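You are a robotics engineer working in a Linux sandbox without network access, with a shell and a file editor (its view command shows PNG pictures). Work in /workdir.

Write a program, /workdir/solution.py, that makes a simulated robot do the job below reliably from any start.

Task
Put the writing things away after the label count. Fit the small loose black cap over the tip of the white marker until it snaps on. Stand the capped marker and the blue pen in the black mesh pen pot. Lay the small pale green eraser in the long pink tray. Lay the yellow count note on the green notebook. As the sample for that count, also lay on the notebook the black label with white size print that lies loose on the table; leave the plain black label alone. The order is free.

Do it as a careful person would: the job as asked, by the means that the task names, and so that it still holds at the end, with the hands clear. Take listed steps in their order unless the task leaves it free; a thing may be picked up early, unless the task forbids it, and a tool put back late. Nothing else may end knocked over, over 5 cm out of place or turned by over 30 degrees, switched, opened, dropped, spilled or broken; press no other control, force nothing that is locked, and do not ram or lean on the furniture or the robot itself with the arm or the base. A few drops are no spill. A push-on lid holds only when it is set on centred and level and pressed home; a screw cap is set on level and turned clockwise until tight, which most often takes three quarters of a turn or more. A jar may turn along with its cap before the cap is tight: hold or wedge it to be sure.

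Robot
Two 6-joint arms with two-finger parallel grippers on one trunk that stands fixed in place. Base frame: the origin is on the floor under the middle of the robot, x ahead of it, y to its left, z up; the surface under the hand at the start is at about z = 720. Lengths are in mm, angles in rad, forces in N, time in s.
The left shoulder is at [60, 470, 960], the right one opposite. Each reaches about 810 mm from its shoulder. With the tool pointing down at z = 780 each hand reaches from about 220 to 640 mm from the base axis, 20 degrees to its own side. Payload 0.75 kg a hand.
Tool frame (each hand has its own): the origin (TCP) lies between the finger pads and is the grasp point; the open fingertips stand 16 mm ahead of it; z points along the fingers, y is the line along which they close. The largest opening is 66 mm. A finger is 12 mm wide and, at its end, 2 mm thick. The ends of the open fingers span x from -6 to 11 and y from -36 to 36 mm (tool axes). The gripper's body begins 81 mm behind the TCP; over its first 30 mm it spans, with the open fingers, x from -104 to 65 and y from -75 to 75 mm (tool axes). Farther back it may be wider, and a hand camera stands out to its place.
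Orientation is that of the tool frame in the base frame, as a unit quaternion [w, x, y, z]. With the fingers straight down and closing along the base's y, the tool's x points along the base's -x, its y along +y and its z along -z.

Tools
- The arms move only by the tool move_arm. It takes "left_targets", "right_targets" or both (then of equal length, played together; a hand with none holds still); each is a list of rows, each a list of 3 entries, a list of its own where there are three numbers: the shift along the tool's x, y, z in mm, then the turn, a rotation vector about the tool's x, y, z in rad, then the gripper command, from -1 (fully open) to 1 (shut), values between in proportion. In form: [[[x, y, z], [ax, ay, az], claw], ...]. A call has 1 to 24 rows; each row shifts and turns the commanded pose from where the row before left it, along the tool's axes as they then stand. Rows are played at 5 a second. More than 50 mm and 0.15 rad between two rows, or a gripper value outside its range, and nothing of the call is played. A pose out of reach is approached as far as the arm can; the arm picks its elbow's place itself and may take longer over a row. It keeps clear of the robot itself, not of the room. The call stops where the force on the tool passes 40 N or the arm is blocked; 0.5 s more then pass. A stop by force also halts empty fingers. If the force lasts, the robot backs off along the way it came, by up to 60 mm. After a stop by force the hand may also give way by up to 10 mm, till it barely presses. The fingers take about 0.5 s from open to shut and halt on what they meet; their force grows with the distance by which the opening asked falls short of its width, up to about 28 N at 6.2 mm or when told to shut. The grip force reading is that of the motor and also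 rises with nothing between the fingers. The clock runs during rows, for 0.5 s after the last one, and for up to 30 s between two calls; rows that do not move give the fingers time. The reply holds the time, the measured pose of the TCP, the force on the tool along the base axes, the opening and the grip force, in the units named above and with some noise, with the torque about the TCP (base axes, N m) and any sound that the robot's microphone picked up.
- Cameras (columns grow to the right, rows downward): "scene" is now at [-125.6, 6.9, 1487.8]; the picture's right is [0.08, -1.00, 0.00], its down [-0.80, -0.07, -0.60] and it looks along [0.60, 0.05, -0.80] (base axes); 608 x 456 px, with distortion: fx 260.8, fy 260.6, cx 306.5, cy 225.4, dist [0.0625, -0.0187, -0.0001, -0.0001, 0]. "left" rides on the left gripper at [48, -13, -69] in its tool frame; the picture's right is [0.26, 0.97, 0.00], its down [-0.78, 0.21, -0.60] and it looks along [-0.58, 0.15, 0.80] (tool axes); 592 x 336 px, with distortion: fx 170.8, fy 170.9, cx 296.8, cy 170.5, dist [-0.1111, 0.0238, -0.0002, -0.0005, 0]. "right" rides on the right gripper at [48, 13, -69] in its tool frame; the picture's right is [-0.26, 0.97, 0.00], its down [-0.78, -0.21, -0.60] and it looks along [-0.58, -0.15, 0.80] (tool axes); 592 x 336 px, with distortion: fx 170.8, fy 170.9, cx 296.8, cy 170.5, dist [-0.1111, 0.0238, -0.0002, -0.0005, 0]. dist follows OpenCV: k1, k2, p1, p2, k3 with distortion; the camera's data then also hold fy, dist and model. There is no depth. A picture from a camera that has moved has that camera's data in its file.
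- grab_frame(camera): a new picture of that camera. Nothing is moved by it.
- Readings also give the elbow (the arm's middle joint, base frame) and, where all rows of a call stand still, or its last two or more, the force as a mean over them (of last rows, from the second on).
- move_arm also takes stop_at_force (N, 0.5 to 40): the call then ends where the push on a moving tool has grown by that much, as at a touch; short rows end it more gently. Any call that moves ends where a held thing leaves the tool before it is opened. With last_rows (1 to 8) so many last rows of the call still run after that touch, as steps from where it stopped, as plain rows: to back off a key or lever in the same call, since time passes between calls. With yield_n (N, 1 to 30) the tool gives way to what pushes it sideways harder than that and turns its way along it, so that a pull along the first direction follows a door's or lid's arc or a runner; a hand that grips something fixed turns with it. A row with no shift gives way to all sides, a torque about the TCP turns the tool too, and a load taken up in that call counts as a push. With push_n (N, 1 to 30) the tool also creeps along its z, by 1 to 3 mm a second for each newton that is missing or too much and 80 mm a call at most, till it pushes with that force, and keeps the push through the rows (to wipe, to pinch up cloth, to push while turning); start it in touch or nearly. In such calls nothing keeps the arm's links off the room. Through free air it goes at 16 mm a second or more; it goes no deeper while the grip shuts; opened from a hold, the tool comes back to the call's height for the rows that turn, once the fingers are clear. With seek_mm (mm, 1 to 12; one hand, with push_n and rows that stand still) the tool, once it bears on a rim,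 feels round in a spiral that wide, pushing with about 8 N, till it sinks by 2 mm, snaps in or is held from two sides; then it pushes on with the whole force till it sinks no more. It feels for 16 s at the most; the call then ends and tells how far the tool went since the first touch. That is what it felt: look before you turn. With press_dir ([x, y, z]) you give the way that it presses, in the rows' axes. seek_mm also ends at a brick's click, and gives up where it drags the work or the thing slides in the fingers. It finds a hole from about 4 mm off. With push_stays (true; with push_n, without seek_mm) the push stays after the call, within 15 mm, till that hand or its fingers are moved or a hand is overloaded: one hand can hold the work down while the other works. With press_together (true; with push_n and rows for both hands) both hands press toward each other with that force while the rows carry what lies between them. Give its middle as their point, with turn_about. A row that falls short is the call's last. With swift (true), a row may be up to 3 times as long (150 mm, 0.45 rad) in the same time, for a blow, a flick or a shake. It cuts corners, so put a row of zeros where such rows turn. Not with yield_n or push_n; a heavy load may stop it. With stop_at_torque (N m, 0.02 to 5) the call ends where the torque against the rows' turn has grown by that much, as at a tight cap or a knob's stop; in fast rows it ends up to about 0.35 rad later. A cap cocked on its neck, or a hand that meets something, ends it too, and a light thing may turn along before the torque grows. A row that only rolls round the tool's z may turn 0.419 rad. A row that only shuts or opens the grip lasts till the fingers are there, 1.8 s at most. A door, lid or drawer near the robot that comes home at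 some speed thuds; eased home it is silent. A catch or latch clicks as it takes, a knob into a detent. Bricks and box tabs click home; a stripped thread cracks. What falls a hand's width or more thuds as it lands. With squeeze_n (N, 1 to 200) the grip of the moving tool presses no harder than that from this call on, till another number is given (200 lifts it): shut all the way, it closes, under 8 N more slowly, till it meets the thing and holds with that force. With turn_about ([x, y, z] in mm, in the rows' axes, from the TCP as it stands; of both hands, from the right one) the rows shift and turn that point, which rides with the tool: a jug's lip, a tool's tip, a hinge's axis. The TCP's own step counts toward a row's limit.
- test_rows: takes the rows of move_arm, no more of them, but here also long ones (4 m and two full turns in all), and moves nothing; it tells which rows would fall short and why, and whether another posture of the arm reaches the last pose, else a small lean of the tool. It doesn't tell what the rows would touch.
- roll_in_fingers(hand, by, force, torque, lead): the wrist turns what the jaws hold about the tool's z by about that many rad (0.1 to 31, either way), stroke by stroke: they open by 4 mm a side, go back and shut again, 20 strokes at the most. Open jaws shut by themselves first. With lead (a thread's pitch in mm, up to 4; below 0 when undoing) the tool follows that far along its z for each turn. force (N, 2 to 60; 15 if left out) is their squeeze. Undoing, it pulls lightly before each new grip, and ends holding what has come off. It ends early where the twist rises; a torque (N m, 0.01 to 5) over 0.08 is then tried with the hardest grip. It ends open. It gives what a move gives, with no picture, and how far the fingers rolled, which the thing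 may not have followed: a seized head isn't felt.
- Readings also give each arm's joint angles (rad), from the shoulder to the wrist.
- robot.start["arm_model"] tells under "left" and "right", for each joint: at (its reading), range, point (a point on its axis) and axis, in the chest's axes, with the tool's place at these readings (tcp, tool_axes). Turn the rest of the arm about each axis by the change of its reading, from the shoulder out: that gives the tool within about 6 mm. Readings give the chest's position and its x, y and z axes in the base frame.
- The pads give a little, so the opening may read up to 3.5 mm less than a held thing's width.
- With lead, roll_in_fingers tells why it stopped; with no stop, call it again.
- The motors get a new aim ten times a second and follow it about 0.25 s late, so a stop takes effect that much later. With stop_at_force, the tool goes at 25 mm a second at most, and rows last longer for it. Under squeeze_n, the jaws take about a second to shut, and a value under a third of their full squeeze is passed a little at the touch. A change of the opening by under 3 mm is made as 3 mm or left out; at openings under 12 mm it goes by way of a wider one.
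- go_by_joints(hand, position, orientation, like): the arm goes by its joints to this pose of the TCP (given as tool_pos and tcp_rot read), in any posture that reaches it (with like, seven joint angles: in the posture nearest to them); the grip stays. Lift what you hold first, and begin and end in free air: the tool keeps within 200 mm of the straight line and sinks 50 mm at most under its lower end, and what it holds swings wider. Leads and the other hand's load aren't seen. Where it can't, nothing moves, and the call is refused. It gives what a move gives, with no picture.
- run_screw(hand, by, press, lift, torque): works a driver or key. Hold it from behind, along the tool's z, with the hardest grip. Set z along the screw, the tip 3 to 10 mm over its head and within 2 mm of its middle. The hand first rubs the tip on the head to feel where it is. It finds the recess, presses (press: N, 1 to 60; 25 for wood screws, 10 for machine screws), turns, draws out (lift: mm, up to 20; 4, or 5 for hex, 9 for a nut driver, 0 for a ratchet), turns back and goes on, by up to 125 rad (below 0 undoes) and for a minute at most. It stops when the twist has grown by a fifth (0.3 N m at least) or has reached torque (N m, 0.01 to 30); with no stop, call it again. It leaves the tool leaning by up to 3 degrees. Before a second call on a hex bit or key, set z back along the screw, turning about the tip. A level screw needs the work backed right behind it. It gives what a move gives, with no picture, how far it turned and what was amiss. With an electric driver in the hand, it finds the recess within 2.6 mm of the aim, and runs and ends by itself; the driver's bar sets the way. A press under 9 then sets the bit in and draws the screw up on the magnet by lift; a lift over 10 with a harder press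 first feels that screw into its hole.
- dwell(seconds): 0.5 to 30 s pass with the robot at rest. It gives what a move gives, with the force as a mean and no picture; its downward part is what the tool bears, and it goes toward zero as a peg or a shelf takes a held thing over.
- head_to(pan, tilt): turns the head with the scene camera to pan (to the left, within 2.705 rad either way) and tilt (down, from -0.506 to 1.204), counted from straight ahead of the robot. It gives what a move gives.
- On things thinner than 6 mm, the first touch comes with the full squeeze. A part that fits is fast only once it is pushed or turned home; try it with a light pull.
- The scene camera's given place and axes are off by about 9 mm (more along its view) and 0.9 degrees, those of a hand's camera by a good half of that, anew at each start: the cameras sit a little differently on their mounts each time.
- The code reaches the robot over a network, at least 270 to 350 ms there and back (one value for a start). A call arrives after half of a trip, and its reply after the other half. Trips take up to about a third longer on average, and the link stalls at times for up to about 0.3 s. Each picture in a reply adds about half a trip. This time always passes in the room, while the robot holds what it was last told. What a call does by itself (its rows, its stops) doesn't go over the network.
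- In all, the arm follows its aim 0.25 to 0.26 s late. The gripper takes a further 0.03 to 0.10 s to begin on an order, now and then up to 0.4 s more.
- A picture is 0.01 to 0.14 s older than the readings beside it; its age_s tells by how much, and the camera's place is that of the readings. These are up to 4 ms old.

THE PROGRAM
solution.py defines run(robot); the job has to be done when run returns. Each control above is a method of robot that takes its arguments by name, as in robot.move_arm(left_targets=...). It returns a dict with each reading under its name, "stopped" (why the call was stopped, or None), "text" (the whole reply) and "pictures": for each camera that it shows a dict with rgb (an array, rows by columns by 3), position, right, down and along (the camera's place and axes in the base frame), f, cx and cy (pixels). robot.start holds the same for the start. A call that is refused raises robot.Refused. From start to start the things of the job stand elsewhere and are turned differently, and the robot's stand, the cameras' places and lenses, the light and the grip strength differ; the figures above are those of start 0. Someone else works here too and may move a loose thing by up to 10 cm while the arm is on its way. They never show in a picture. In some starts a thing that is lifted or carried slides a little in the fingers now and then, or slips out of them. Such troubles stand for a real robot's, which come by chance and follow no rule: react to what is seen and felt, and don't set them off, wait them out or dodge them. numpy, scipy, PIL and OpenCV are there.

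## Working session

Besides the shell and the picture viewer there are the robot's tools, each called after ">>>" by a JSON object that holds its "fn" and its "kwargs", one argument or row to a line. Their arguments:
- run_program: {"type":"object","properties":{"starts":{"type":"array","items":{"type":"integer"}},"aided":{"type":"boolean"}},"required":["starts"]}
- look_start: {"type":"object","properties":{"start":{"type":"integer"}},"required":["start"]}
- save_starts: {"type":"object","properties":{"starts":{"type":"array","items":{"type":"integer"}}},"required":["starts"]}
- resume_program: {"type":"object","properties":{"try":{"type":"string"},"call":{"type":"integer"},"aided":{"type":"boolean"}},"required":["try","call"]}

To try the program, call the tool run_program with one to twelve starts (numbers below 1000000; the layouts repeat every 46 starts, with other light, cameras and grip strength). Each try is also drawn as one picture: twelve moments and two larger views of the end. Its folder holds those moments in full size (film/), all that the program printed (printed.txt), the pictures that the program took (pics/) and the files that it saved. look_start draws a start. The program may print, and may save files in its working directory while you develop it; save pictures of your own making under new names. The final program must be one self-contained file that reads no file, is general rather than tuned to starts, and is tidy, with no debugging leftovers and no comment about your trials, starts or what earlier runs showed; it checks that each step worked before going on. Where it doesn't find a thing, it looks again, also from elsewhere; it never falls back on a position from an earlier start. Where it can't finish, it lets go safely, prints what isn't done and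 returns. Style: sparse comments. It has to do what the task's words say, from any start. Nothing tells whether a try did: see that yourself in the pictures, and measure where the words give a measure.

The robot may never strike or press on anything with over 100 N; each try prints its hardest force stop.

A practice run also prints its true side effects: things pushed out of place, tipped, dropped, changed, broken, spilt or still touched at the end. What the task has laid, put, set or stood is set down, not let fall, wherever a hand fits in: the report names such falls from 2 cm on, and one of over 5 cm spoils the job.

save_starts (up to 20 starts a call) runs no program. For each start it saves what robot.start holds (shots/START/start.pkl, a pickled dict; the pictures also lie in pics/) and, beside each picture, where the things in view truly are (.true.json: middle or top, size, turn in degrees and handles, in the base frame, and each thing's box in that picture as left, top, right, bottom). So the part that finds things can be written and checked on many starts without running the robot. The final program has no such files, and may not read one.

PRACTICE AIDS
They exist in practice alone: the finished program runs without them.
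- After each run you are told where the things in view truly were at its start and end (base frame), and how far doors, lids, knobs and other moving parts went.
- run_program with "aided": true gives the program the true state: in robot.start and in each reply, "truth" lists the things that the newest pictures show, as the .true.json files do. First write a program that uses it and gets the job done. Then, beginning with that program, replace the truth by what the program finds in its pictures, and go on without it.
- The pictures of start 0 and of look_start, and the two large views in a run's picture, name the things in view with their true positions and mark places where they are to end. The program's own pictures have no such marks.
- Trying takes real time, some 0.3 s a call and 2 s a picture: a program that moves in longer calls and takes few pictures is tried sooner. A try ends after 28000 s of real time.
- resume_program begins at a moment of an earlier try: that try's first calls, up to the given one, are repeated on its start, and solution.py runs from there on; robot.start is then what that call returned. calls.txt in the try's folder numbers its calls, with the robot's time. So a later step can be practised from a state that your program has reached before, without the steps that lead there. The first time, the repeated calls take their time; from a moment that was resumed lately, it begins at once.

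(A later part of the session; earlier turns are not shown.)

```bash
cd /workdir; cat src/p6_jobs.py
```

```text
# ---------------------------------------------------------------- the jobs

JOBS = ("eraser", "label", "capped marker", "pen", "note")
NIP = {"note": 41.0, "label": 25.0}  # the opening that bows each just enough to hold it
PICK_WIDTH = {"note": 52, "label": 33, "eraser": 32, "pen": 26, "marker": 30, "capped marker": 30, "cap": 34}
ROUND = np.radians(np.arange(0, 360, 30))
SEAT = 54.5  # the middle of the fitted cap, along the marker


def pinch(load):
    """Where the fingers hold a load, in their own frame."""
    return load.along((-4 * Z - load.p) @ load.axis)


def play(load, sideways=1.0):
    """Likely shifts and turns of a load in the fingers."""
    shifts, turns = np.diag((3.0, 0.4 * sideways, 3.0)), np.diag((0.025 * sideways, 0.12, 0.025 * sideways))
    return np.block([[shifts, np.zeros((3, 3))], [np.cross(turns, load.p - pinch(load)), turns]])


def slipped(load, turns, slides=(0,)):
    """The load, swung and slid in the fingers by each of these amounts."""
    grip = pinch(load)
    return [load.at(grip + rot(turn * Y) @ (load.along(slide) - grip), rot(turn * Y) @ load.R)
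            for turn in turns for slide in slides]


class Tidy(Desk):
    """The steps of the job."""

    def __init__(self, robot):
        super().__init__(robot)
        self.done, self.capped, self.printed = set(), False, False
        self.rested, self.nipped, self.sweeps = {}, {kind: [] for kind in SHEETS}, 0

    # -------- taking stock

    def take_stock(self, views=None):
        """Find everything afresh, and note what is where it belongs."""
        views = views or self.sweep()
        before = {kind: thing for kind, thing in self.things.items() if kind not in self.done}
        self.things, self.done = {}, set()
        for kind in FIXTURES:
            self.note(kind, self.find(kind, views, upright=kind == "pot") or before.get(kind))
        if all(not arm.load for arm in self.arms):
            bare, capped = (getattr(self.loose(kind, views), "match", 0) for kind in ("marker", "capped marker"))
            log("bare, capped", bare, capped)
            if max(bare, capped) > 0.85 and abs(bare - capped) > 0.1:
                self.capped = capped > bare
        loose = {}
        for kind in ["pen", "note", "eraser", "label"] + (["capped marker"] if self.capped else ["marker", "cap"]):
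            if all(not arm.load or arm.load.kind != kind for arm in self.arms):
                placed = self.put_away(kind, views)
                found = self.loose(kind, views), None if placed else self.strayed(kind, views)
                loose[kind] = max(filter(None, found), key=lambda thing: thing.merit, default=None)
                if placed and (not loose[kind] or placed.merit > loose[kind].merit - 0.1):
                    del loose[kind]
                    self.things[kind] = placed
                    self.done.add(kind)
        for kind in sorted(filter(loose.get, loose), key=lambda kind: -loose[kind].merit):
            taken = any(norm(thing.p - loose[kind].p) < 25 for thing in self.things.values())
            self.note(kind, self.loose(kind, views) if taken else loose[kind])
        self.things = {**before, **self.things}

    def note(self, kind, thing):
        if thing:
            self.things[kind] = thing

    def sweep(self):
        self.sweeps += 1
        for arm in self.arms:
            self.park(arm)
        views = [self.look()]
        for arm in self.arms:
            for place in SURVEY:
                with contextlib.suppress(Blocked):
                    self.visit(arm, np.add(place, (0, 0, 45 if arm.load else 30, (0, 20, -20)[self.sweeps % 3], 0, 0)))
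                    views.append(self.look(arm))
            self.park(arm)
        for kind in sorted(self.done):
            if not self.put_away(kind, views):
                views += self.peek(self.things[kind])
        return views

    def peek(self, thing):
        """A close picture of a thing, if a free hand can get over it."""
        over = at_height(thing.p, np.vstack(thing.pieces())[:, 2].max() + 50)
        options = [pose for yaw in ROUND for pose in leaning_grips(over, heading(yaw), (0, 15, 30, -15, -30))]
        for arm in sorted(self.arms, key=lambda arm: norm(over - arm.shoulder)):
            with contextlib.suppress(Blocked):
                if not arm.load:
                    self.travel(arm, *self.choose(arm, options, arm.width, via=[Z]))
                    view = self.look(arm)
                    self.park(arm)
                    return [view]
        return []

    def loose(self, kind, views):
        """The thing, if the views show it on the bare table."""
        found = [self.find(kind, views, upright=upright) for upright in (False, True)[:1 + (kind == "cap")]]
        return max(filter(None, found), key=lambda thing: thing.merit + 0.1 * thing.axis[2], default=None)

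    def strayed(self, kind, views):
        """The thing, if it has come to lie on the notebook. The cover's print can pass for the eraser."""
        thing = "notebook" in self.things and kind != "eraser" and self.on_notebook(kind, views)
        return thing if thing and thing.merit > 0.9 else None

    def put_away(self, kind, views):
        """The thing, if the views show it where it belongs."""
        if kind in ("pen", "capped marker") and "pot" in self.things:
            return self.in_pot(kind, views)
        if kind == "eraser" and "tray" in self.things:
            tray = self.things["tray"]
            thing = self.find(kind, views, around(tray.p, 215), TABLE + 4, ignore=["tray"])
            return thing if thing and np.all(abs((thing.p - tray.p) @ tray.R)[:2] < tray.high[:2] - 7) else None
        if kind in SHEETS and "notebook" in self.things:
            return self.on_notebook(kind, views, Thing(kind, Z).high[0])

    def on_notebook(self, kind, views, margin=0.0):
        book = self.things["notebook"]
        thing = self.find(kind, views, around(book.p, 125), book.bottom + 13)
        return thing if thing and np.all(abs((thing.p - book.p) @ book.R)[:2] < book.high[:2] - margin) else None

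    def in_pot(self, kind, views):
        """The stick, if its colour shows along a line from the pot's floor to its rim."""
        pot, model = self.things["pot"], Thing(kind, Z)
        colour, part = model.parts[0]
        places = np.linspace(part[:, 0].min() + 8, part[:, 0].max() - 3, 16) - model.low[0]
        rng, best = np.random.default_rng(0), np.zeros((1, 4))
        for spread in (25, 10, 5, 2.5, 1):
            ends = (best[rng.integers(len(best), size=3000)] + rng.normal(0, spread, (3000, 4))).reshape(-1, 2, 2)
            ends /= np.maximum(np.linalg.norm(ends, axis=-1, keepdims=True) / 34, 1)
            feet = at_height(pot.p, TABLE + 4) + np.c_[ends[:, 0], np.zeros(3000)]
            axes = np.c_[ends[:, 1] - ends[:, 0], np.full(3000, 94)]
            axes /= np.linalg.norm(axes, axis=1)[:, None]
            score = top_view(views, feet[:, None] + places[:, None] * axes[:, None], [colour]).mean(1)
            best = ends.reshape(-1, 4)[np.argsort(-score)[:10]]
        k = score.argmax()
        thing = model.at(feet[k] - model.low[0] * axes[k], frame(axes[k], X))
        thing.match = thing.score = float(score[k])
        return thing if score[k] > 0.3 else None

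    def need(self, *kinds):
        for kind in kinds:
            if kind not in self.things:
                raise Trouble(f"the {kind} wasn't found")
        return self.things[kinds[0]]

    def confirm(self, kind, arm):
        del self.things[kind]
        thing = self.put_away(kind, [self.look(arm)])
        if not thing:
            raise Trouble(f"the {kind} isn't seen where it was put")
        self.things[kind] = thing
        self.done.add(kind)

    # -------- picking up and setting down

    def holding(self, arm):
        """A sheet can't be felt, so it counts as held till it has been set down."""
        return arm.load.kind in SHEETS or 4.5 < arm.width < 27

    def pick(self, arm, kind, grips):
        width = PICK_WIDTH[kind]
        self.choose(arm, grips(self.need(kind)), width, [kind], alone=True)
        self.park(arm.partner)
        for _ in range(3):
            if self.grasp(arm, kind, *self.approach(arm, kind, grips, width)):
                return
            log("missed", kind)
            self.doubt += 1
        raise Trouble(f"the {kind} wasn't gripped")

    def grasp(self, arm, kind, p, R):
        """Close on a thing and lift it. Tells whether it came along."""
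        self.lower(arm, p, R)
        if kind in SHEETS:
            self.touch_down(arm, p, R)
            self.nip(arm, NIP[kind] - 1.5 * min(len(self.nipped[kind]), 3))
            self.nipped[kind].append(R[:, 1])
        else:
            if abs(R[2, 1]) > 0.15:  # a hand that leans sideways can only go low enough when nearly shut
                arm.fingers(min(np.ptp(np.vstack(self.things[kind].pieces()) @ R[:, 1]) + 6, arm.width))
                self.check(arm, arm.line(p - Z, R))
            arm.fingers(0)
        thing = self.things.pop(kind)
        self.rested[kind] = thing.R
        arm.hold(thing)
        if kind not in SHEETS:  # the fingers have centred it and turned it square
            load = arm.load
            turn = turn_onto(load.axis, load.axis * ([1, 0, 1] if abs(load.axis[1]) < 0.7 else [0, 1, 0]))
            arm.load = load.at(turn @ load.p * [1, 0, 1], turn @ load.R)
        arm.lift_off()
        if kind == "note":  # it arches upward and can take a little more; the label would sag
            self.nip(arm, NIP[kind] - 2.5)
        above = p + (46 if kind in SHEETS else 30) * Z
        why = arm.line(above, R, step=10) and arm.line(above, R, step=10)
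        if self.between_fingers(arm) if kind in SHEETS else self.holding(arm):
            self.check(arm, why)
            return True
        self.check(arm, arm.line(p + 5 * Z, R, step=10))
        self.things[kind], arm.load = thing, None
        arm.fingers(PICK_WIDTH[kind], steps=3)
        arm.resync()
        arm.line(p + 30 * Z, R)
        return False

    def nip(self, arm, opening):
        """Close to an opening and stay there; the gripper would make up an overshoot by a step of 3 mm."""
        for _ in range(2):
            if arm.width > opening + 2:
                arm.fingers(opening, steps=2 if arm.width > opening + 6 else 1)
        arm.opening = min(opening, arm.width)

    def between_fingers(self, arm):
        p, R = arm.pose()
        view = arm.look()
        view.clear[:] = 1
        zone = p + corners((-7, -4, -1), (-3, 0, 3), (0, -3, -6))[None] @ R.T
        share = top_view([view], zone, [arm.load.colour]).mean()
        log("share", share)
        return share > 0.2

    def touch_down(self, arm, p, R):
        """Rest both fingertips on the table; one that hovers by half a millimetre would miss a sheet's edge."""
        arm.settle(2.0, roll=0.005)
        arm.press(-7 * Z)
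        for _ in range(5):
            roll = arm.pose()[1][2, 1]
            log("roll", np.degrees(roll), arm.pose()[0] - p)
            if abs(roll) * arm.width < 0.2:
                break
            R = R @ rot(0.8 * roll * X)
            arm.line(p, R, push=-7 * Z)

    def release_width(self, arm):
        if arm.load.kind in SHEETS:
            return 2 * arm.load.high[0] + 8
        return min(arm.width + (20 if abs(arm.load.axis[2]) > 0.9 else 11), OPEN)

    def set_down(self, arm, targets, onto=None, rise=35.0):
        """Carry the load to the best of some targets, look at what it goes onto, and let it go there."""
        def options():
            for cost, target in targets():
                p, R = arm.pose_for(target)
                yield cost + 6 * np.arccos(-R[2, 2]), p, R

        kind, width = arm.load.kind, self.release_width(arm)
        for _ in range(5):
            p, R = self.choose(arm, options(), width, [onto], [rise * Z])
            self.travel(arm, p + rise * Z, R)
            if onto:
                old, load, views = self.things[onto], arm.load, [self.look(arm)]
                if not self.holding(arm):
                    raise Trouble(f"the {kind} slipped out")
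                moved = self.refind(onto, views)
                if onto == "pot":
                    self.sight_load(arm, views)
                if moved > (25 if onto == "notebook" else 8):
                    continue
                p, R = arm.pose_for(load.at(p + R @ load.p + self.things[onto].p - old.p, R @ load.R))
            if onto == "pot":  # its foot passes the rim in the middle
                foot = p + R @ arm.load.along(arm.load.low[0])
                for height in (106, 75):
                    self.check(arm, arm.line(p + level(self.things[onto].p - foot) + height * Z, R, step=12))
                    arm.settle(2.0, tries=2)
            self.check(arm, arm.line(p + 9 * Z, R, step=14))
            if onto != "pot" or self.things[onto].fit([self.look(arm)]).match > 0.33:
                break
            self.check(arm, arm.line(p + rise * Z, R, step=14))
        else:
            raise Trouble(f"the {onto} keeps moving")
        arm.settle(1.5, tries=2)
        self.check(arm, arm.line(p, R, step=4, push=0 * Z))
        if onto == "pot":
            self.feel_floor(arm, p, R)
        self.things[kind], arm.load = arm.held(), None
        arm.fingers(width, steps=3)
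        arm.lift_off()
        arm.line(p + 55 * Z, R, step=14)

    def feel_floor(self, arm, p, R):
        """Go on along the fingers till the load stands, then take the push off it."""
        aims, start = [arm.aim], arm.pose()[0]
        for depth in range(3, 22, 3):
            self.check(arm, arm.line(p + depth * R[:, 2], R, push=0 * Z))
            aims.append(arm.aim)
            log("floor", depth, (arm.pose()[0] - start) @ R[:, 2])
            if (arm.pose()[0] - start) @ R[:, 2] < depth - 4:
                break
        arm.send(aims[-2:-1] * 2)
        arm.resync()

    def sight_load(self, arm, views):
        """See how the load really sits in the fingers; it may have slid or swung."""
        load, views = arm.load, [view.within(*view.hands[arm]) for view in views]

        def best(guesses):
            return max((guess.fit(views, play(load), (9, 6, 4, 2.5)) for guess in guesses),
                       key=lambda fit: fit.match - 0.15 * norm(fit.axis - load.axis) - 0.002 * norm(fit.p - load.p))

        fit = best(slipped(load, (0, -0.15, 0.15)))
        if fit.match < 0.6:
            fit = best(slipped(load, np.linspace(-1.2, 1.2, 13), (0, -10, 10)))
        if fit.match < 0.3:
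            raise Trouble(f"the {load.kind} isn't seen in the fingers")
        arm.load = fit

    def spots(self, step=20):
        return grid(max(self.near + 60, 240), self.back - 40, -330, 330, step).reshape(-1, 3)

    def gap(self, points, ignore=()):
        """Room on the table around these points."""
        return np.min([thing.distance(points + 2 * Z) for thing in self.obstacles(ignore)], 0)

    def lay_down(self, arm, for_arm=None, tilts=(0,)):
< truncated lines 317-516 >
...xis of the left hand's stick."""
        stick, across = self.left.held(), self.left.pose()[1][:, 2]
        for roll in np.r_[ROUND, ROUND + 0.26]:
            p, R = self.right.pose_for(self.right.load.at(stick.along(place), stick.R @ rot(roll * X)))
            if R[2, 2] < -0.45:
                yield 5 * (1 - abs(R[:, 1] @ across)) + 2 * R[2, 2], p, R

    def meet(self, place, width):
        """Hold the stick out, and bring the right hand's load onto its axis short of a place."""
        left, right = self.arms
        if abs(right.load.axis[2]) > 0.7:
            slopes_and_rolls = (1.0, 0), (1.4, 0)
        else:  # a cap that is held across needs the hands at right angles around the stick
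            slopes_and_rolls = (0.25, -0.75), (0.25, 0.75)
        x = max((self.near + self.back) / 2 - 20, 320)
        places = list(itertools.product(((x, 20, 855), (x, 70, 885), (x + 40, 20, 900), (x - 30, -20, 930)),
                                        (0, 0.4, -0.4), slopes_and_rolls))
        if self.doubt:
            self.dice.shuffle(places)
        for end, turn, (slope, wish) in places:
            axis, options = rot(turn * Z) @ unit([0, -1, slope]), []
            fingers = rot(wish * axis) @ frame(axis, -Z)[:, 2]
            for roll in np.r_[ROUND, ROUND + 0.26]:
                p, R = left.pose_for(left.load.at(end - left.load.high[0] * axis, frame(axis, Z) @ rot(roll * X)))
                if R[2, 2] < -0.4:
                    options.append((8 * norm(R[:, 2] - fingers), p, R))
            with contextlib.suppress(Blocked):
                self.park(right)
                self.travel(left, *self.choose(left, options, OPEN * 0.6, via=[-20 * axis]))
                left.settle(2.0, tries=1)
                self.sight_load(left, [self.look(left)])
                axis = left.held().axis
                p, R = self.choose(right, self.right_poses(place), width, via=[80 * axis], bare=True)
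                self.travel(right, p + 80 * axis, R)
                return
        raise Blocked("the hands find no place to meet")

    def on_axis(self, place):
        """The pose that puts the right hand's load on the stick's axis at a place, keeping its roll."""
        stick, load = self.left.held(), self.right.held(self.right.goal)
        return self.right.pose_for(load.at(stick.along(place), turn_onto(load.axis, stick.axis) @ load.R))

    def line_up(self, place, step=12.0):
        self.check(self.right, self.right.line(*self.on_axis(place), step=step))

    def look_between(self):
        """Both hands' pictures of the front end of the left hand's stick."""
        stick = self.left.held()
        return [self.look(arm, stick.along(stick.high[0])) for arm in self.arms]

    def move_both(self, aims, steps=1):
        rows = {arm.side + "_targets": arm.rows([*np.linspace(arm.aim, aim, steps + 1)[1:], aim], [0] * (steps + 1))
                for arm, aim in zip(self.arms, aims)}
        reply = self.robot.move_arm(**rows)
        for arm, aim in zip(self.arms, aims):
            arm.take(reply)
            arm.aim = arm.q.copy() if reply["stopped"] else aim
            arm.adrift |= bool(reply["stopped"])
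            arm.resync()
        return reply["stopped"]

    def fit_both(self, views, marker, cap):
        """Fit both loads at once, with what the arms' readings disagree by. Blur changes how thick each looks."""
        plays = 0.5 * play(marker), 0.5 * play(cap, 0.05)

        def loads(x):
            return marker.moved(x[:6] @ plays[0]), cap.moved(x[6:12] @ plays[1])

        def shown(x):
            pairs = []
            for view, (arm, load, girth) in itertools.product(views, zip(self.arms, loads(x), 1 + 0.05 * x[15:])):
                p, R = view.hands[arm]
                shift = 0 if arm is view.arm else 2 * arm.sign * x[12:15]
                pairs.append((view, load.at(p + R @ load.p + shift, R @ load.R * [1, girth, girth])))
            return pairs

        x, match = fit_outlines(shown, 17, (9, 6, 4, 2.5))
        return match, *loads(x), 2 * x[12:15]

    def sight_both(self, views):
        """The best fit from several guesses, first for the marker and then for the cap."""
        marker, cap = self.left.load, self.right.load

        def merit(fit):
            return fit[0] - 0.001 * norm(fit[2].p - cap.p) - 0.03 * norm(fit[2].axis - cap.axis)

        guesses = slipped(marker, np.linspace(-0.24, 0.24, 7))
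        best = max((self.fit_both(views, guess, cap) for guess in guesses), key=merit)
        for guesses in slipped(cap, (0, -0.2, 0.2), (0, -6, 6)), slipped(cap, (-0.5, 0.5, -0.8, 0.8), (0, -8, 8)):
            best = max(best, *(self.fit_both(views, best[1], guess) for guess in guesses), key=merit)
            if best[0] > 0.75:
                break
        _, marker, self.right.load, shift = best
        self.left.load = marker.at(marker.p + shift @ self.left.pose()[1])
        log("both", best[0], shift)

    def aim_cap(self):
        """See from both hands where tip and mouth are. The cap stands aside, or it would hide the tip."""
        left, right = self.arms
        views = []
        for place, aside in ((38, 32), (29, 22)):
            p, R = self.on_axis(SEAT + place)
            away = -frame(left.held().axis, R[:, 0] + R[:, 2])[:, 2]
            options = [(aside - shift, p + shift * away, R) for shift in (aside, 17)]
            options.append((40, *self.on_axis(SEAT + 40)))
            p, R = self.choose(right, options, right.width, via=[Z], bare=True)
            self.check(right, right.line(p, R, step=12, rest=2))
            views += self.look_between()
        for arm in self.arms:
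            if not self.holding(arm):
                raise Trouble(f"the {arm.load.kind} slipped out")
        self.sight_both(views)
        log("aimed", left.load.p, left.load.axis * 100, right.load.p, right.load.axis * 100)

    def to_go(self, joints=(None, None)):
        """Where the cap's mouth is, from where it has to be: along the marker, and twice across it."""
        marker, cap = (arm.held(q) for arm, q in zip(self.arms, joints))
        return marker.R.T @ (cap.along(cap.low[0]) - marker.along(SEAT + cap.low[0]))

    def close_in(self, distance, steer=True):
        """Move the cap along the marker. Only the wrists steer, as the big joints jump when they turn back."""
        left, right = self.arms
        joints, step = np.r_[left.q, right.q], np.zeros(12)
        step[6:] = np.linalg.solve(right.jacobian(right.q), np.r_[-distance * left.held().axis, 0, 0, 0])
        if steer:
            off = self.to_go()[1:]
            J = np.array([self.to_go((joints + 1e-4 * d).reshape(2, 6))[1:] - off for d in np.eye(12)]).T / 1e-4
            pair = max(map(list, itertools.combinations((3, 4, 9, 10), 2)), key=lambda k: abs(np.linalg.det(J[:, k])))
            step[pair] -= np.clip(0.7 * np.linalg.solve(J[:, pair], off), -0.03, 0.03)
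        self.check(right, self.move_both([left.aim + step[:6], right.aim + step[6:]]))

    def slide_cap_on(self):
        """Bring the cap over the tip as far as it goes without force. Tells how far it still has to go."""
        self.line_up(SEAT + 68)
        depths, waits = [], 6
        for _ in range(45):
            depth, off = self.to_go()[0], norm(self.to_go()[1:])
            log("in", 0, depth, off, self.right.snapped)
            stuck = len(depths) > 1 and depths[-2] - depth < 2
            if self.right.snapped or stuck or depth < 3 or depth < 22 and off > 4.5:
                break
            if 29 < depth < 37 and off > 0.9 and waits:
                waits -= 1
                self.close_in(0)
            else:
                depths += [depth] if depth < 32 else []
                self.close_in(8 if depth > 46 else 3, steer=depth > 17)
        return self.to_go()[0]

    def press_cap(self):
        """Both hands push, harder and harder, till the snap is heard."""
        axis, neutral = self.left.held().axis, [arm.aim for arm in self.arms]

        def press(force):
            return self.move_both([aim + arm.leaning(arm.sign * force * axis, aim)
                                   for arm, aim in zip(self.arms, neutral)], steps=3)

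        for force in range(4, 23, 3):
            if press(force):
                return
            log("push", force, self.to_go()[0], norm(self.to_go()[1:]), self.right.snapped)
            if self.right.snapped or self.to_go()[0] < -7:
                break
        press(2)

    def try_cap(self):
        """Tells whether the cap snapped on. If the tip meets the rim, it is tried higher and lower."""
        left, right = self.arms
        self.meet(SEAT, right.width)
        self.aim_cap()
        marker, right.snapped = left.load, False
        for aside in (0, 3, -3):
            left.load = marker.at(marker.p + aside * frame(marker.axis, Z)[:, 2])
            depth = self.slide_cap_on()
            if depth < 11 and not right.snapped:
                self.press_cap()
            if right.snapped:
                return True
            self.line_up(self.to_go()[0] + SEAT + 20, step=4)
            if depth < 22:
                break
        self.line_up(SEAT + 60)
        return False

    def cap_marker(self):
        left, right = self.arms
        self.need("marker", "cap")
        self.fetch(left, "marker", self.offering_grips)
        self.fetch(right, "cap", self.cap_grips)
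        for _ in range(3):
            if self.try_cap():
                break
            self.doubt += 1
            if abs(right.load.axis[2]) < 0.7:  # it was lying, so either end may be the open one
                self.park(left)
                self.lay_down(right)
                self.things["cap"] = self.things["cap"].end_for_end()
                self.fetch(right, "cap", self.cap_grips)
        else:
            raise Trouble("the cap doesn't snap on")
        self.capped, self.rested["capped marker"] = True, self.rested["marker"]
        left.load = Thing("capped marker", left.load.p, left.load.R)
        if abs(right.load.axis[2]) > 0.9:
            right.hold(left.held())
            self.withdraw(left)
        else:
            self.withdraw(right)

    def withdraw(self, arm):
        """Let go of what the other hand holds too."""
        arm.load = None
        arm.fingers(40)
        arm.resync()
        p, R = arm.pose()
        self.check(arm, arm.line(p - 60 * R[:, 2], R, step=12))

    def hand_over(self):
        """The right hand takes the stick by its front end, in line with the fingers."""
        left, right = self.arms
        right.load, right.opening = left.load.at((left.load.high[0] - 20) * Z, frame(-Z, X)), 34
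        try:
            self.meet(0, 34)
            for place in (44, 30):
                self.line_up(place)
                right.settle(1.0, slack=left.held().axis)
                self.sight_load(left, self.look_between())
            self.line_up(0, step=8)
            right.settle(0.8, slack=left.held().axis)
            right.fingers(0)
            if not self.holding(right) or not self.holding(left):
                raise Trouble(f"the {left.load.kind} wasn't handed over")
        except (Trouble, self.robot.Refused):
            self.withdraw(right)
            raise
        right.hold(left.held())
        self.withdraw(left)

    def stick(self, kind):
        left, right = self.arms

        def targets():
            """Poses in which it leans on the rim already."""
            pot, load = self.things["pot"], right.load
            others = [self.things[name] for name in self.done & {"pen", "capped marker"}]
            for way, roll in itertools.product(map(heading, ROUND), ROUND):
                foot, axis = at_height(pot.p, TABLE + 3) + (16 - load.high[1]) * way, unit(Z + 0.2 * way)
                thing = load.at(foot - load.low[0] * axis, frame(axis, way) @ rot(roll * X))
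                shaft = np.linspace(foot, thing.along(load.high[0]), 8)
                crowding = sum(30 * ramp(other.distance(shaft).min(), 30, 5) + 5 * way @ unit(level(other.axis))
                               for other in others)
                yield crowding + 2 * abs(right.pose_for(thing)[1][:, 1] @ way), thing

        self.need("pot")
        if kind == "capped marker" and not self.capped:
            self.cap_marker()
        if not right.load:
            if not left.load:
                self.fetch(left, kind, self.offering_grips)
            self.hand_over()
        self.sight_load(right, [self.look(arm) for arm in self.arms])
        self.park(left)
        self.set_down(right, targets, "pot", rise=150)
        self.confirm(kind, right)

    # -------- the whole job

    def recover(self, tilts=(0,)):
        """Free both hands and bring them clear."""
        for arm in self.arms[::-1]:
            with contextlib.suppress(Trouble, self.robot.Refused):
                arm.resync()
                if arm.load and not self.holding(arm):
                    arm.load = None
                if not arm.load:
                    arm.fingers(max(arm.width, 30))
                if arm.pose()[0][2] < TABLE + 30:
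                    arm.lift_off()
                    arm.line(arm.pose()[0] + 35 * Z)
        for arm in self.arms[::-1]:
            with contextlib.suppress(Trouble, self.robot.Refused):
                if arm.load:
                    self.lay_down(arm, tilts=tilts)

    def left_to_do(self):
        return [job for job in JOBS if job not in self.done]

    def work(self):
        tries = collections.Counter()
        self.take_stock(self.survey())
        while self.left_to_do():
            held = [arm.load.kind if arm.load.kind in JOBS else "capped marker" for arm in self.arms if arm.load]
            job = min(held or self.left_to_do(), key=lambda job: tries[job] // 2)
            if tries[job] >= 10:
                break
            log("job", job)
            self.doubt = min(tries[job], 4)
            tries[job] += 1
            try:
                if job == "eraser":
                    self.eraser()
                elif job in SHEETS:
                    self.sheet(job)
                else:
                    self.stick(job)
            except (Trouble, self.robot.Refused) as trouble:
                print(f"{job}: {trouble}")
                if isinstance(trouble, Blocked):  # another job may make room
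                    tries[job] += 1
                self.recover()
            with contextlib.suppress(Trouble, self.robot.Refused):
                self.take_stock()


def log(*words):
    pass


def run(robot):
    tidy = Tidy(robot)
    try:
        tidy.work()
    except (Trouble, robot.Refused) as trouble:
        print("Stopped:", trouble)
    tidy.recover(tilts=(0, 0.5, 0.8, 1.2))
    for arm in tidy.arms:
        with contextlib.suppress(Trouble, robot.Refused):
            tidy.park(arm)
    print("Not done: " + ", ".join(tidy.left_to_do()) if tidy.left_to_do() else "Everything is put away.")
```

```bash
cd /workdir; sed -n 312,520p src/p6_jobs.py
```

```text
    def gap(self, points, ignore=()):
        """Room on the table around these points."""
        return np.min([thing.distance(points + 2 * Z) for thing in self.obstacles(ignore)], 0)

    def lay_down(self, arm, for_arm=None, tilts=(0,)):
        """Set the load on a free part of the table, within easy reach of an arm."""
        kind, for_arm = arm.load.kind, for_arm or arm
        spots = self.spots()

        def targets():
            for turn, tilt in itertools.product(ROUND, tilts):
                thing = arm.load.at(np.zeros(3), rot(turn * Z) @ self.rested[kind] @ rot(-tilt * Y))
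                ends = np.linspace(-1, 1, 7)[:, None, None] * thing.high[0] * level(thing.axis)
                gaps = self.gap(spots + ends).min(0)
                far = np.linalg.norm(spots - at_height(for_arm.shoulder, TABLE), axis=1)
                costs = 8 * ramp(gaps, 50, 15) + 0.15 * np.maximum(far - 530, 0) + 5 * ramp(spots[:, 0], 300, 240)
                costs += 0.005 * np.linalg.norm(spots - arm.pose()[0], axis=1) + 1 - np.cos(turn) + 40 * tilt
                height = (4 if kind in SHEETS else 0.5) - thing.bottom
                for k in np.flatnonzero(gaps > 12):
                    yield costs[k], thing.at(spots[k] + height * Z)

        self.set_down(arm, targets)
        thing = self.things[kind]
        model = resting(kind, upright=thing.upright)
        self.things[kind] = model.at(at_height(thing.p, model.p[2]), rot(bearing(thing.axis) * Z) @ model.R)

    def cross_grips(self, thing, places=(0,), pitches=range(-40, 41, 10), rolls=(0, 8, -8, 15, -15),
                    skews=range(-30, 31, 15)):
        """Grips across a lying thing. A skew grip turns it as the fingers shut, which needs room."""
        others = [other for other in self.things.values() if other.kind not in (thing.kind, *SHEETS)]
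        for place, skew in itertools.product(places, np.radians(skews)):
            p = at_height(thing.along(place), thing.bottom + max(1.7, thing.high[2] - 4.2))
            shaft = p + np.outer(np.linspace(thing.low[0], thing.high[0], 9) - place, rot(skew * Z) @ thing.axis)
            if not skew or all(other.distance(shaft).min() > 12 for other in others):
                for cost, p, R in leaning_grips(p, rot(skew * Z) @ thing.R[:, 1], pitches, rolls):
                    yield cost + 0.08 * abs(place) + 20 * abs(skew), p, R

    def any_grips(self, thing):
        if thing.kind == "cap" and thing.upright:
            yield from self.cap_grips(thing)
        elif thing.kind == "eraser":
            yield from self.cross_grips(thing)
            for cost, p, R in self.cross_grips(thing.at(thing.p, rot(np.pi / 2 * Z) @ thing.R)):
                yield cost + 6, p, R
            for yaw in np.radians(range(0, 180, 10)):  # where it is hemmed in, any way round will do
                for cost, p, R in leaning_grips(at_height(thing.p, thing.bottom + 1.7), heading(yaw),
                                                range(-50, 51, 5), (0, 10, -10)):
                    yield cost + 30, p, R
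        else:
            yield from self.cross_grips(thing, np.linspace(-0.45, 0.45, 5) * thing.high[0])

    def fetch(self, arm, kind, grips):
        """Pick a thing up; if that is too awkward, one hand first moves it to a better place."""
        for _ in range(2):
            with contextlib.suppress(Blocked):
                return self.pick(arm, kind, grips)
            thing = self.need(kind)
            for mover in sorted(self.arms, key=lambda arm: norm(thing.p - arm.shoulder)):
                with contextlib.suppress(Blocked):
                    if not mover.load:
                        self.pick(mover, kind, self.any_grips)
                        break
            else:
                break
            self.lay_down(mover, arm)
        self.pick(arm, kind, grips)

    # -------- eraser

    def eraser(self):
        def targets():
            tray = self.things["tray"]
            rested = self.rested["eraser"]
            turns = ROUND[abs(np.sin(ROUND)) < 0.6]  # across the tray it might catch on the rim
            for place, turn, tilt in itertools.product(np.arange(-180, 181, 20), turns, (0, 0.15, -0.15)):
                R = rot((bearing(tray.axis) - bearing(rested[:, 0]) + turn) * Z) @ rested
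                p = at_height(tray.along(place), TABLE + 8.5 + 9 * abs(tilt))
                yield (3 * abs(np.sin(turn)) + 20 * abs(tilt) + 0.003 * norm(p - self.right.pose()[0]),
                       self.right.load.at(p, rot(tilt * tray.axis) @ R))

        self.need("eraser", "tray")
        self.fetch(self.right, "eraser", self.any_grips)
        self.set_down(self.right, targets, "tray")
        self.confirm("eraser", self.right)

    # -------- note and label

    def bow_grips(self, sheet):
        """Grips on two opposite edges. Bowed one way and then the other, paper would crumple."""
        ways = sheet.R.T[:2 if sheet.kind == "note" else 1]
        if self.nipped[sheet.kind]:
            ways = [max(ways, key=lambda way: abs(way @ self.nipped[sheet.kind][-1]))]
        for way in ways:
            yield from leaning_grips(at_height(sheet.p, sheet.bottom + 2), way, [0])

    def approach(self, arm, kind, *args, **options):
        pose = super().approach(arm, kind, *args, **options)
        if kind == "label" and not self.printed:
            label = self.things.pop(kind)
            face = label.p + grid(-11, 11.5, -4.5, 5, 0.5, 0) @ label.R.T
            blue = self.last_view.sample(face, self.last_view.light)[..., 2]
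            self.printed = np.percentile(blue, 97) > 1.35 * np.median(blue)
            if not self.printed:
                self.leave.append(label)
                raise Trouble("this label is the plain one")
            self.things[kind] = label
        return pose

    def drag(self, kind, shifts):
        """Slide a sheet with the fingertips, by the first of these shifts that a hand can make."""
        sheet = self.things[kind]
        width = round(sheet.high[0] * 0.8)

        def touches(sheet):
            for yaw, lean in itertools.product(ROUND, (0, 10, 20, 30, -10, -20, -30)):
                p, closing = at_height(sheet.p, sheet.bottom + 2.5), rot(yaw * Z) @ sheet.axis
                for cost, p, R in leaning_grips(p, closing, [lean], both_ways=False):
                    yield cost + abs(np.sin(yaw)), p, R

        for shift, arm in itertools.product(shifts, sorted(self.arms, key=lambda arm: norm(sheet.p - arm.shoulder))):
            try:
                self.choose(arm, touches(sheet), width, [kind], (42 * Z, shift), alone=True)
            except Blocked:
                continue
            self.park(arm.partner)
            p, R = self.approach(arm, kind, touches, width, via=[shift])
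            if norm(self.things[kind].p - sheet.p) < 10:
                self.lower(arm, p, R)
                arm.press(-7 * Z)
                self.check(arm, arm.line(p + shift - Z, R, step=9, push=-7 * Z))
                self.things[kind] = self.things[kind].at(self.things[kind].p + level(arm.pose()[0] - p))
                arm.lift_off()
                arm.line(p + shift + 42 * Z, R)
                self.refind(kind, [self.look(arm)])
            return
        raise Blocked(f"there is no way to slide the {kind}")

    def bring_in_reach(self, kind):
        """Slide a sheet toward where the left hand can take it."""
        sheet = self.things[kind]
        size = sheet.high[0] + 4
        room = self.clearance(self.left, 2 * size, [kind], alone=True)

        def awkward(p):
            gap = max(room(p, R) for cost, p, R in self.bow_grips(sheet.at(p)) if cost == 0)
            return max(0, norm(level(p - self.left.shoulder)) - 550) + 3 * np.clip(25 - gap, 0, 35)

        goals = self.spots()
        goals = goals[np.linalg.norm(goals - sheet.p, axis=1) < 260]
        ways = np.linspace(at_height(sheet.p, TABLE), goals, 20)[3:]
        goals = goals[self.gap(ways, [kind]).min(0) > min(size + 8, self.gap(sheet.p, [kind]) - 2)]
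        now = awkward(sheet.p)
        ranked = sorted((awkward(p) + 0.08 * norm(p - sheet.p), k) for k, p in enumerate(goals))
        self.drag(kind, [level(goals[k] - sheet.p) for cost, k in ranked[:12] + ranked[12::5] if cost <= now - 8])

    def sheet(self, kind):
        def places():
            book = self.things["notebook"]
            for x, y in itertools.product(np.arange(-36, 37, 18), np.arange(-60, 61, 20)):
                p = at_height(book.p + book.R @ [x, y, 0], book.bottom + 13 + 5)
                apart = self.gap(p, [kind, "notebook"]) - sheet.high[0]
                yield 0.02 * np.hypot(x, y) + 20 * ramp(apart, 30, 0), p

        def targets():
            for (cost, p), turn in itertools.product(places(), ROUND):
                yield cost + 1 - np.cos(turn), self.left.load.at(p, rot(turn * Z) @ self.rested[kind])

        sheet = self.need(kind, "notebook")
        if self.gap(sheet.p, ["notebook", *SHEETS]) < sheet.high[1] - 3:
            raise Blocked(f"something lies on the {kind}")
        if sheet.raised:  # it hangs over the notebook's edge
            ranked = sorted(places(), key=lambda place: place[0] + 0.1 * norm(place[1] - sheet.p))
            return self.drag(kind, [level(p - sheet.p) for _, p in ranked])
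        for _ in range(5):
            with contextlib.suppress(Blocked):
                self.pick(self.left, kind, self.bow_grips)
                break
            self.bring_in_reach(kind)
        else:
            raise Trouble(f"the {kind} didn't slide")
        self.set_down(self.left, targets, "notebook")
        self.confirm(kind, self.left)
        self.printed = False

    # -------- marker and pen

    def offering_grips(self, stick):
        """Grips that leave the stick's front end free and in sight of the hand's camera."""
        for back in (46, 52):
            for cost, p, R in self.cross_grips(stick, [stick.high[0] - back], (0, 10, -10, 20, -20), (0, 8, -8), [0]):
                if R[:, 0] @ stick.axis > 0 and R[:, 2] @ stick.axis > -0.25:
                    yield cost + 0.2 * (back - 46) - 4 * R[:, 2] @ stick.axis, p, R

    def cap_grips(self, cap):
        if abs(cap.axis[2]) < 0.9:
            for cost, p, R in self.cross_grips(cap, [3], range(-30, 31, 10), skews=(0, 15, -15)):
                if R[:, 0] @ cap.axis < 0 and R[:, 2] @ cap.axis < 0.1:  # its mouth is ahead, in sight of the camera
                    yield cost + 14 * R[:, 2] @ cap.axis, p, R
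            return
        for yaw, pitch, roll in itertools.product(ROUND, (0, 8, -8, 16, -16, 24, -24), (0, 6, -6)):
            for cost, p, R in leaning_grips(cap.p, heading(yaw), [pitch], [roll], both_ways=False):
                yield cost + 5 * np.cos(yaw) ** 2, cap.p + 1.5 * Z, R

    def right_poses(self, place):
        """Poses of the right hand with its load on the axis of the left hand's stick."""
        stick, across = self.left.held(), self.left.pose()[1][:, 2]
        for roll in np.r_[ROUND, ROUND + 0.26]:
            p, R = self.right.pose_for(self.right.load.at(stick.along(place), stick.R @ rot(roll * X)))
            if R[2, 2] < -0.45:
```

```bash
cd /workdir; cat src/p5_desk.py; cat dev/t2.py; cat dev/full.py; cat dev/mk.py
```

```text
# ---------------------------------------------------------------- the desk

DECK = box((-200, 182), (-600, 600), (600, 845))  # the robot's own, with the margin that it keeps
# fingertip position, then yaw, lean and its bearing in degrees, for the left hand; the right one mirrors it
SURVEY = [(300, 250, 870, 0, 0, 0), (380, 100, 870, -50, 10, -50), (300, 40, 860, -110, 25, -80),
          (330, 0, 870, 60, 10, -70), (380, 60, 860, 100, 35, -60), (290, 160, 900, 50, 15, 100),
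          (400, 150, 870, -10, 0, 0)]
PARK = (240, 470, 960, 0, 0, 0)


def station(arm, place):
    mirror = np.array([1, arm.sign, 1, arm.sign, 1, arm.sign])
    return (mirror * place)[:3].astype(float), downward(*np.radians(mirror * place)[3:])


def around(p, within):
    return np.repeat(p[:2], 2) + within * np.array([-1, 1, -1, 1])


def best_views(views, thing, count=4):
    def sight(view):
        seen = view.sees(np.vstack(thing.pieces())[None]).mean()
        return (0.1 + seen) * (view.p[2] - TABLE) / norm(view.p - thing.p) ** 2
    return sorted(views, key=sight)[-count:]


class Desk:
    """What lies where, and how the hands get about."""

    def __init__(self, robot):
        self.robot = robot
        self.arms = self.left, self.right = Arm(robot, "left"), Arm(robot, "right")
        self.left.partner, self.right.partner = self.right, self.left
        self.things, self.fixed, self.leave = {}, [DECK], []
        self.doubt, self.dice = 0.0, np.random.default_rng(0)  # to vary the choices after a failure
        self.near = self.back = self.end = self.head = self.last_view = None

    def look(self, arm=None, focus=None):
        """A picture in which the robot is masked; with a focus, only its parts that could hide that point."""
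        view = arm.look() if arm else View(self.robot.grab_frame(camera="scene")["pictures"]["scene"])
        if not arm and self.head:
            view.p, view.R = self.head
        self.mask(view, arm, np.inf if focus is None else norm(focus - view.p) + 25)
        view.hands = {each: each.pose() for each in self.arms}
        self.last_view = view
        return view

    def mask(self, view, arm, depth=np.inf):
        view.hide([corners((x, x + 60), (y, y + 60), (833,)) for x in (-20, 40, 100) for y in range(-600, 600, 60)])
        view.hide([piece for other in self.arms if other is not arm for piece in other.pieces()
                   if norm(piece.mean(0) - view.p) < depth])
        if arm and arm.load and arm.load.kind in SHEETS:
            view.hide([np.vstack([piece - 5 * Z, piece + 16 * Z]) for piece in arm.held().pieces()])

    def swing(self, arm, place):
        arm.follow(arm.between(arm.goal, arm.solve(*station(arm, place))), rest=2)

    def survey(self):
        """Calibrate on the table, and learn where it ends and where the clutter begins."""
        self.robot.head_to(pan=0.0, tilt=0.98)
        for arm in self.arms:
            arm.anchor()
            arm.opening = OPEN
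            self.swing(arm, PARK)
        views = [self.look()]
        for arm in self.arms:
            own = []
            for place in SURVEY:
                self.swing(arm, place)
                own.append(arm.look())
            self.swing(arm, PARK)
            fit_mount(arm, own)
            for view in own:
                arm.locate(view)
                self.mask(view, arm)
            views += own
        calibrate(self.arms, views)
        self.head = views[0].p, views[0].R
        self.measure(views)
        return views

    def measure(self, views):
        points = grid(120, 720, -520, 200, 4)
        wood = np.median(top_view(views, points, ["wood"]), 1) > 0.5
        _, labels, stats, _ = cv2.connectedComponentsWithStats(np.uint8(top_view(views, points, ["teal"]) > 0.5))
        if len(stats) < 2 or not wood.any():
            raise Trouble("the table wasn't recognised")
        mat = points[labels == 1 + stats[1:, 4].argmax()]
        self.near = points[wood.argmax(), 0, 0]
        self.back = min(np.percentile(mat[:, 0], 2), self.near + 325)
        strip = grid(self.near + 20, self.back, 200, 640, 4)
        bare = np.mean(top_view(views, strip, ["wood", "green"]) > 0.5, 0) > 0.25
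        self.end = strip[0, np.flatnonzero(np.r_[True, bare[1:]])[-1], 1]
        self.fence(np.percentile(mat[:, 1], 98))

    def fence(self, left):
        """Keep out of the tubs and bags that stand behind and beside the cutting mat."""
        self.fixed += [box((self.back + 10, 1100), (left + 220, 600), (TABLE, TABLE + 74)),
                       box((self.back + 75, 1100), (-900, 600), (TABLE, TABLE + 74)),
                       box((self.back + 30, 1100), (-900, left - 130), (TABLE, TABLE + 103)),
                       box((self.back + 110, 1100), (-900, left - 40), (TABLE, TABLE + 280))]

    def obstacles(self, ignore=()):
        """Everything but some things, and the notebook if they lie on it."""
        if any(self.things[name].raised for name in ignore if name in self.things):
            ignore = (*ignore, "notebook")
        return self.fixed + [thing for name, thing in self.things.items() if name not in ignore]

    def clearance(self, arm, width, ignore=(), alone=False, bare=False):
        """A function that tells the room around the hand and its load at a pose."""
        obstacles, other = [thing for thing in self.obstacles(ignore) if thing.high[2] > 1], arm.partner
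        p, R = station(other, PARK) if alone else other.pose()
        partner = cKDTree(p + hand_points(round(other.width)) @ R.T)
        hand = hand_points(round(width))
        upper = np.flatnonzero(hand[:, 2] < -25)
        if arm.load and not bare:
            ends = np.vstack(arm.load.pieces())
            hand = np.vstack([hand, ends[::3], np.linspace(arm.load.along(arm.load.low[0]),
                                                           arm.load.along(arm.load.high[0]), 12)])

        def room(p, R):
            points = p + hand @ R.T
            return min(points[upper, 2].min() - TABLE, partner.query(points, distance_upper_bound=60)[0].min() - 8,
                       *(thing.distance(points).min() for thing in obstacles))
        return room

    def choose(self, arm, options, width, ignore=(), via=(45 * Z,), **how):
        """Of (cost, position, orientation) the cheapest that has reach and room, also when shifted by via."""
        room, best = self.clearance(arm, width, ignore, **how), (np.inf, None)
        options = [(cost + self.doubt * self.dice.random(), p, R) for cost, p, R in options]
        for cost, p, R in sorted(options, key=lambda option: option[0]):
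            if cost > best[0]:
                break
            if norm(level(p - 216 * R[:, 2] - arm.shoulder)) > 600:
                continue
            q = arm.solve(p, R)
            if q is None or any(arm.solve(p + shift, R, q) is None for shift in via):
                continue
            gap = min(room(p + t * shift, R) for shift in via for t in np.linspace(0, 1, 2 + int(norm(shift) / 25)))
            cost += 12 * ramp(gap, 18, 3) ** 2 + 4 * ramp(q[1], 1.06, 1.16) + 3 * ramp(q[4], 0.5, 0.2)
            cost += 4 * ramp(abs(q[5]), 2.6, 3.0) + 8 * ramp(abs(q[3]), 1.8, 2.6)
            if gap > 3 and cost < best[0]:
                best = cost, (p, R)
        if best[1] is None:
            raise Blocked(f"no room or reach for the {arm.side} hand")
        return best[1]

    def travel(self, arm, p, R):
        """Go to a pose by the lowest way that has room."""
        goal = arm.solve(np.asarray(p, float), R)
        if goal is None:
            raise Blocked(f"the {arm.side} hand can't reach")
        room = self.clearance(arm, max(arm.opening, arm.width))

        def risen(q, z):
            p, R = arm.pose(q)
            inward = unit(level(arm.shoulder - p))
            paths = (arm.straight(at_height(p + pull * inward, max(z, p[2])), R, 30, q) for pull in (0, 30, 70, 120))
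            return next(filter(None, paths), [q])

        def margin(path):
            poses = [arm.pose(q) for q in path]
            return min(min(room(p, R), arm.held(q).bottom - TABLE + 10 if arm.load else 99)
                       for (p, R), q in zip(poses, path))

        ways = []
        for z in TABLE + np.array([40, 70, 110, 150, 190, 240, 290]):
            up, down = risen(arm.goal, z), risen(goal, z)[::-1]
            across = arm.between(up[-1], down[0])
            ways.append((margin(across), len(ways), up + up[-1:] + across + down + [goal]))
            if ways[-1][0] > 22:
                break
        gap, _, path = max(ways)
        if gap < 3:
            raise Blocked(f"no free way for the {arm.side} hand")
        self.check(arm, arm.follow(path))

    def check(self, arm, why):
        if why:
            raise Trouble(f"the {arm.side} arm stopped: {why}")

    def visit(self, arm, place):
        p, R = station(arm, place)
        if self.clearance(arm, max(arm.opening, arm.width))(p, R) < 15:
            raise Blocked(f"no room for the {arm.side} hand")
        self.travel(arm, p, R)

    def park(self, arm):
        if norm(arm.pose()[0] - station(arm, PARK)[0]) > 30:
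            self.visit(arm, PARK)
        if arm.adrift:
            arm.anchor()

    def find(self, kind, views, area=None, floor=TABLE, upright=False, ignore=()):
        """The best fit of a thing in an area of the bare table or another floor, or None."""
        model = resting(kind, floor, upright)
        zone = np.array([self.near + 12, self.back + 50, -620, self.end - 10])
        if area is not None:
            zone = np.c_[np.maximum(zone[::2], area[::2]), np.minimum(zone[1::2], area[1::2])].ravel()
        ignore = (kind, *ignore) + ("notebook",) * model.raised + ("note",) * (kind not in ("label", "cap"))
        others = self.leave + [thing for name, thing in self.things.items() if name not in ignore]
        fits = []
        for score, guess in search(model, views, zone, 4 if kind in FIXTURES else 2, others):
            if score > 0.1:
                fits.append(guess.fit_either_way(best_views(views, guess)))
                fits[-1].score = score
        return max((fit for fit in fits if fit.merit > (0.55 if kind in FIXTURES else 0.68)),
                   key=lambda fit: fit.merit, default=None)

    def refind(self, kind, views, within=125):
        """Look for a thing around where it was. Tells how far it has moved."""
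        old = self.things[kind]
        new = old.fit(views)
        if new.match < 0.75:
            found = self.find(kind, views, around(old.p, within), old.bottom, old.upright)
            if found and found.axis @ old.axis < 0:  # a close view of a part can't tell the ends apart
                found = found.end_for_end().fit(views)
            if found and (found.match > new.match + 0.08 or new.match < 0.45):
                new = found
            elif new.match < 0.45:
                raise Trouble(f"the {kind} isn't where it was")
        self.things[kind] = new
        return norm(new.p - old.p) + 0.5 * new.high[0] * norm(new.axis - old.axis)

    def approach(self, arm, kind, grips, width, rise=42.0, via=()):
        """Bring the open fingers over a thing, and return the pose for the grip."""
        for _ in range(4):
            old = self.things[kind]
            p, R = self.choose(arm, grips(old), width, [kind], (rise * Z, *via))
            arm.opening = width
            self.travel(arm, p + rise * Z, R)
            if self.refind(kind, [self.look(arm)]) < 7:
                new = self.things[kind]
                turn = new.R @ old.R.T
                return new.p + turn @ (p - old.p), turn @ R
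        raise Trouble(f"the {kind} keeps moving")

    def lower(self, arm, p, R, last=9.0):
        self.check(arm, arm.line(p + last * Z, R, step=12))
        arm.settle(1.0)
        self.check(arm, arm.line(p, R, step=4))
        arm.settle(1.0, tries=2)
        if arm.pose()[0][2] > p[2] + 4:
            raise Trouble(f"something is under the {arm.side} hand")


def leaning_grips(p, closing, pitches, rolls=(0,), both_ways=True):
    """Options for fingertips just over p that close along a level direction."""
    for flip, pitch, roll in itertools.product((1, -1) if both_ways else (1,), np.radians(pitches), np.radians(rolls)):
        R = frame(flip * np.cross(closing, -Z), -Z) @ rot(roll * X) @ rot(pitch * Y)
        low_corner = -7 * R[2, 0] * level(R[:, 0]) - 5 * (abs(np.sin(pitch)) + abs(np.sin(roll))) * Z
        yield 6 * abs(pitch) + 25 * abs(roll), p - low_corner, R


#TRACE
run0=run
def run(robot):
    ROB[0]=robot=Rec(robot)
    try: run0(robot)
    finally: robot.dump()
_cal=calibrate
def calibrate(arms,views):
    r=_cal(arms,views); log('calib',r)
    pickle.dump({**{a.side:(a.errors,a.mount) for a in arms},'scene':(views[0].p,views[0].R)},open('cal.pkl','wb')); return r
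_i=Tidy.__init__
def _init(s,r): _i(s,r); s.capped=True
Tidy.__init__=_init
#TRACE
run0=run
def run(robot):
    ROB[0]=robot=Rec(robot)
    try: run0(robot)
    finally: robot.dump()
_cal=calibrate
def calibrate(arms,views):
    r=_cal(arms,views); log('calib',r)
    pickle.dump({**{a.side:(a.errors,a.mount) for a in arms},'scene':(views[0].p,views[0].R)},open('cal.pkl','wb')); return r
import sys,glob,pickle,base64,os,re
# mk.py [test file] [calibration runs...]; with no arguments the final program, without the log calls
s=''.join(open(f).read() for f in sorted(glob.glob('/workdir/src/p*.py')))
if len(sys.argv)>1:
    s+=open('/workdir/dev/dbg.py').read()
    C=[]
    for r in sys.argv[2:]:
        C.append((pickle.load(open(f'/workdir/runs/{r}/log.pkl','rb'))['start']['left_tool_pos'],pickle.load(open(f'/workdir/dev/{r}.cal','rb'))))
    s+=f"import base64\nCALS=pickle.loads(base64.b64decode({base64.b64encode(pickle.dumps(C))!r}))\n"
    s+=open(sys.argv[1]).read().replace('#TRACE',open('/workdir/dev/trace.py').read())
else:
    s=s.replace('def log(*words):\n    pass\n\n\n','')
    s=re.sub(r'(?m)^ +log\(.*\)\n','',s)
    compile(s,'solution.py','exec')
open('/workdir/solution.py','w').write(s.rstrip()+'\n')
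```

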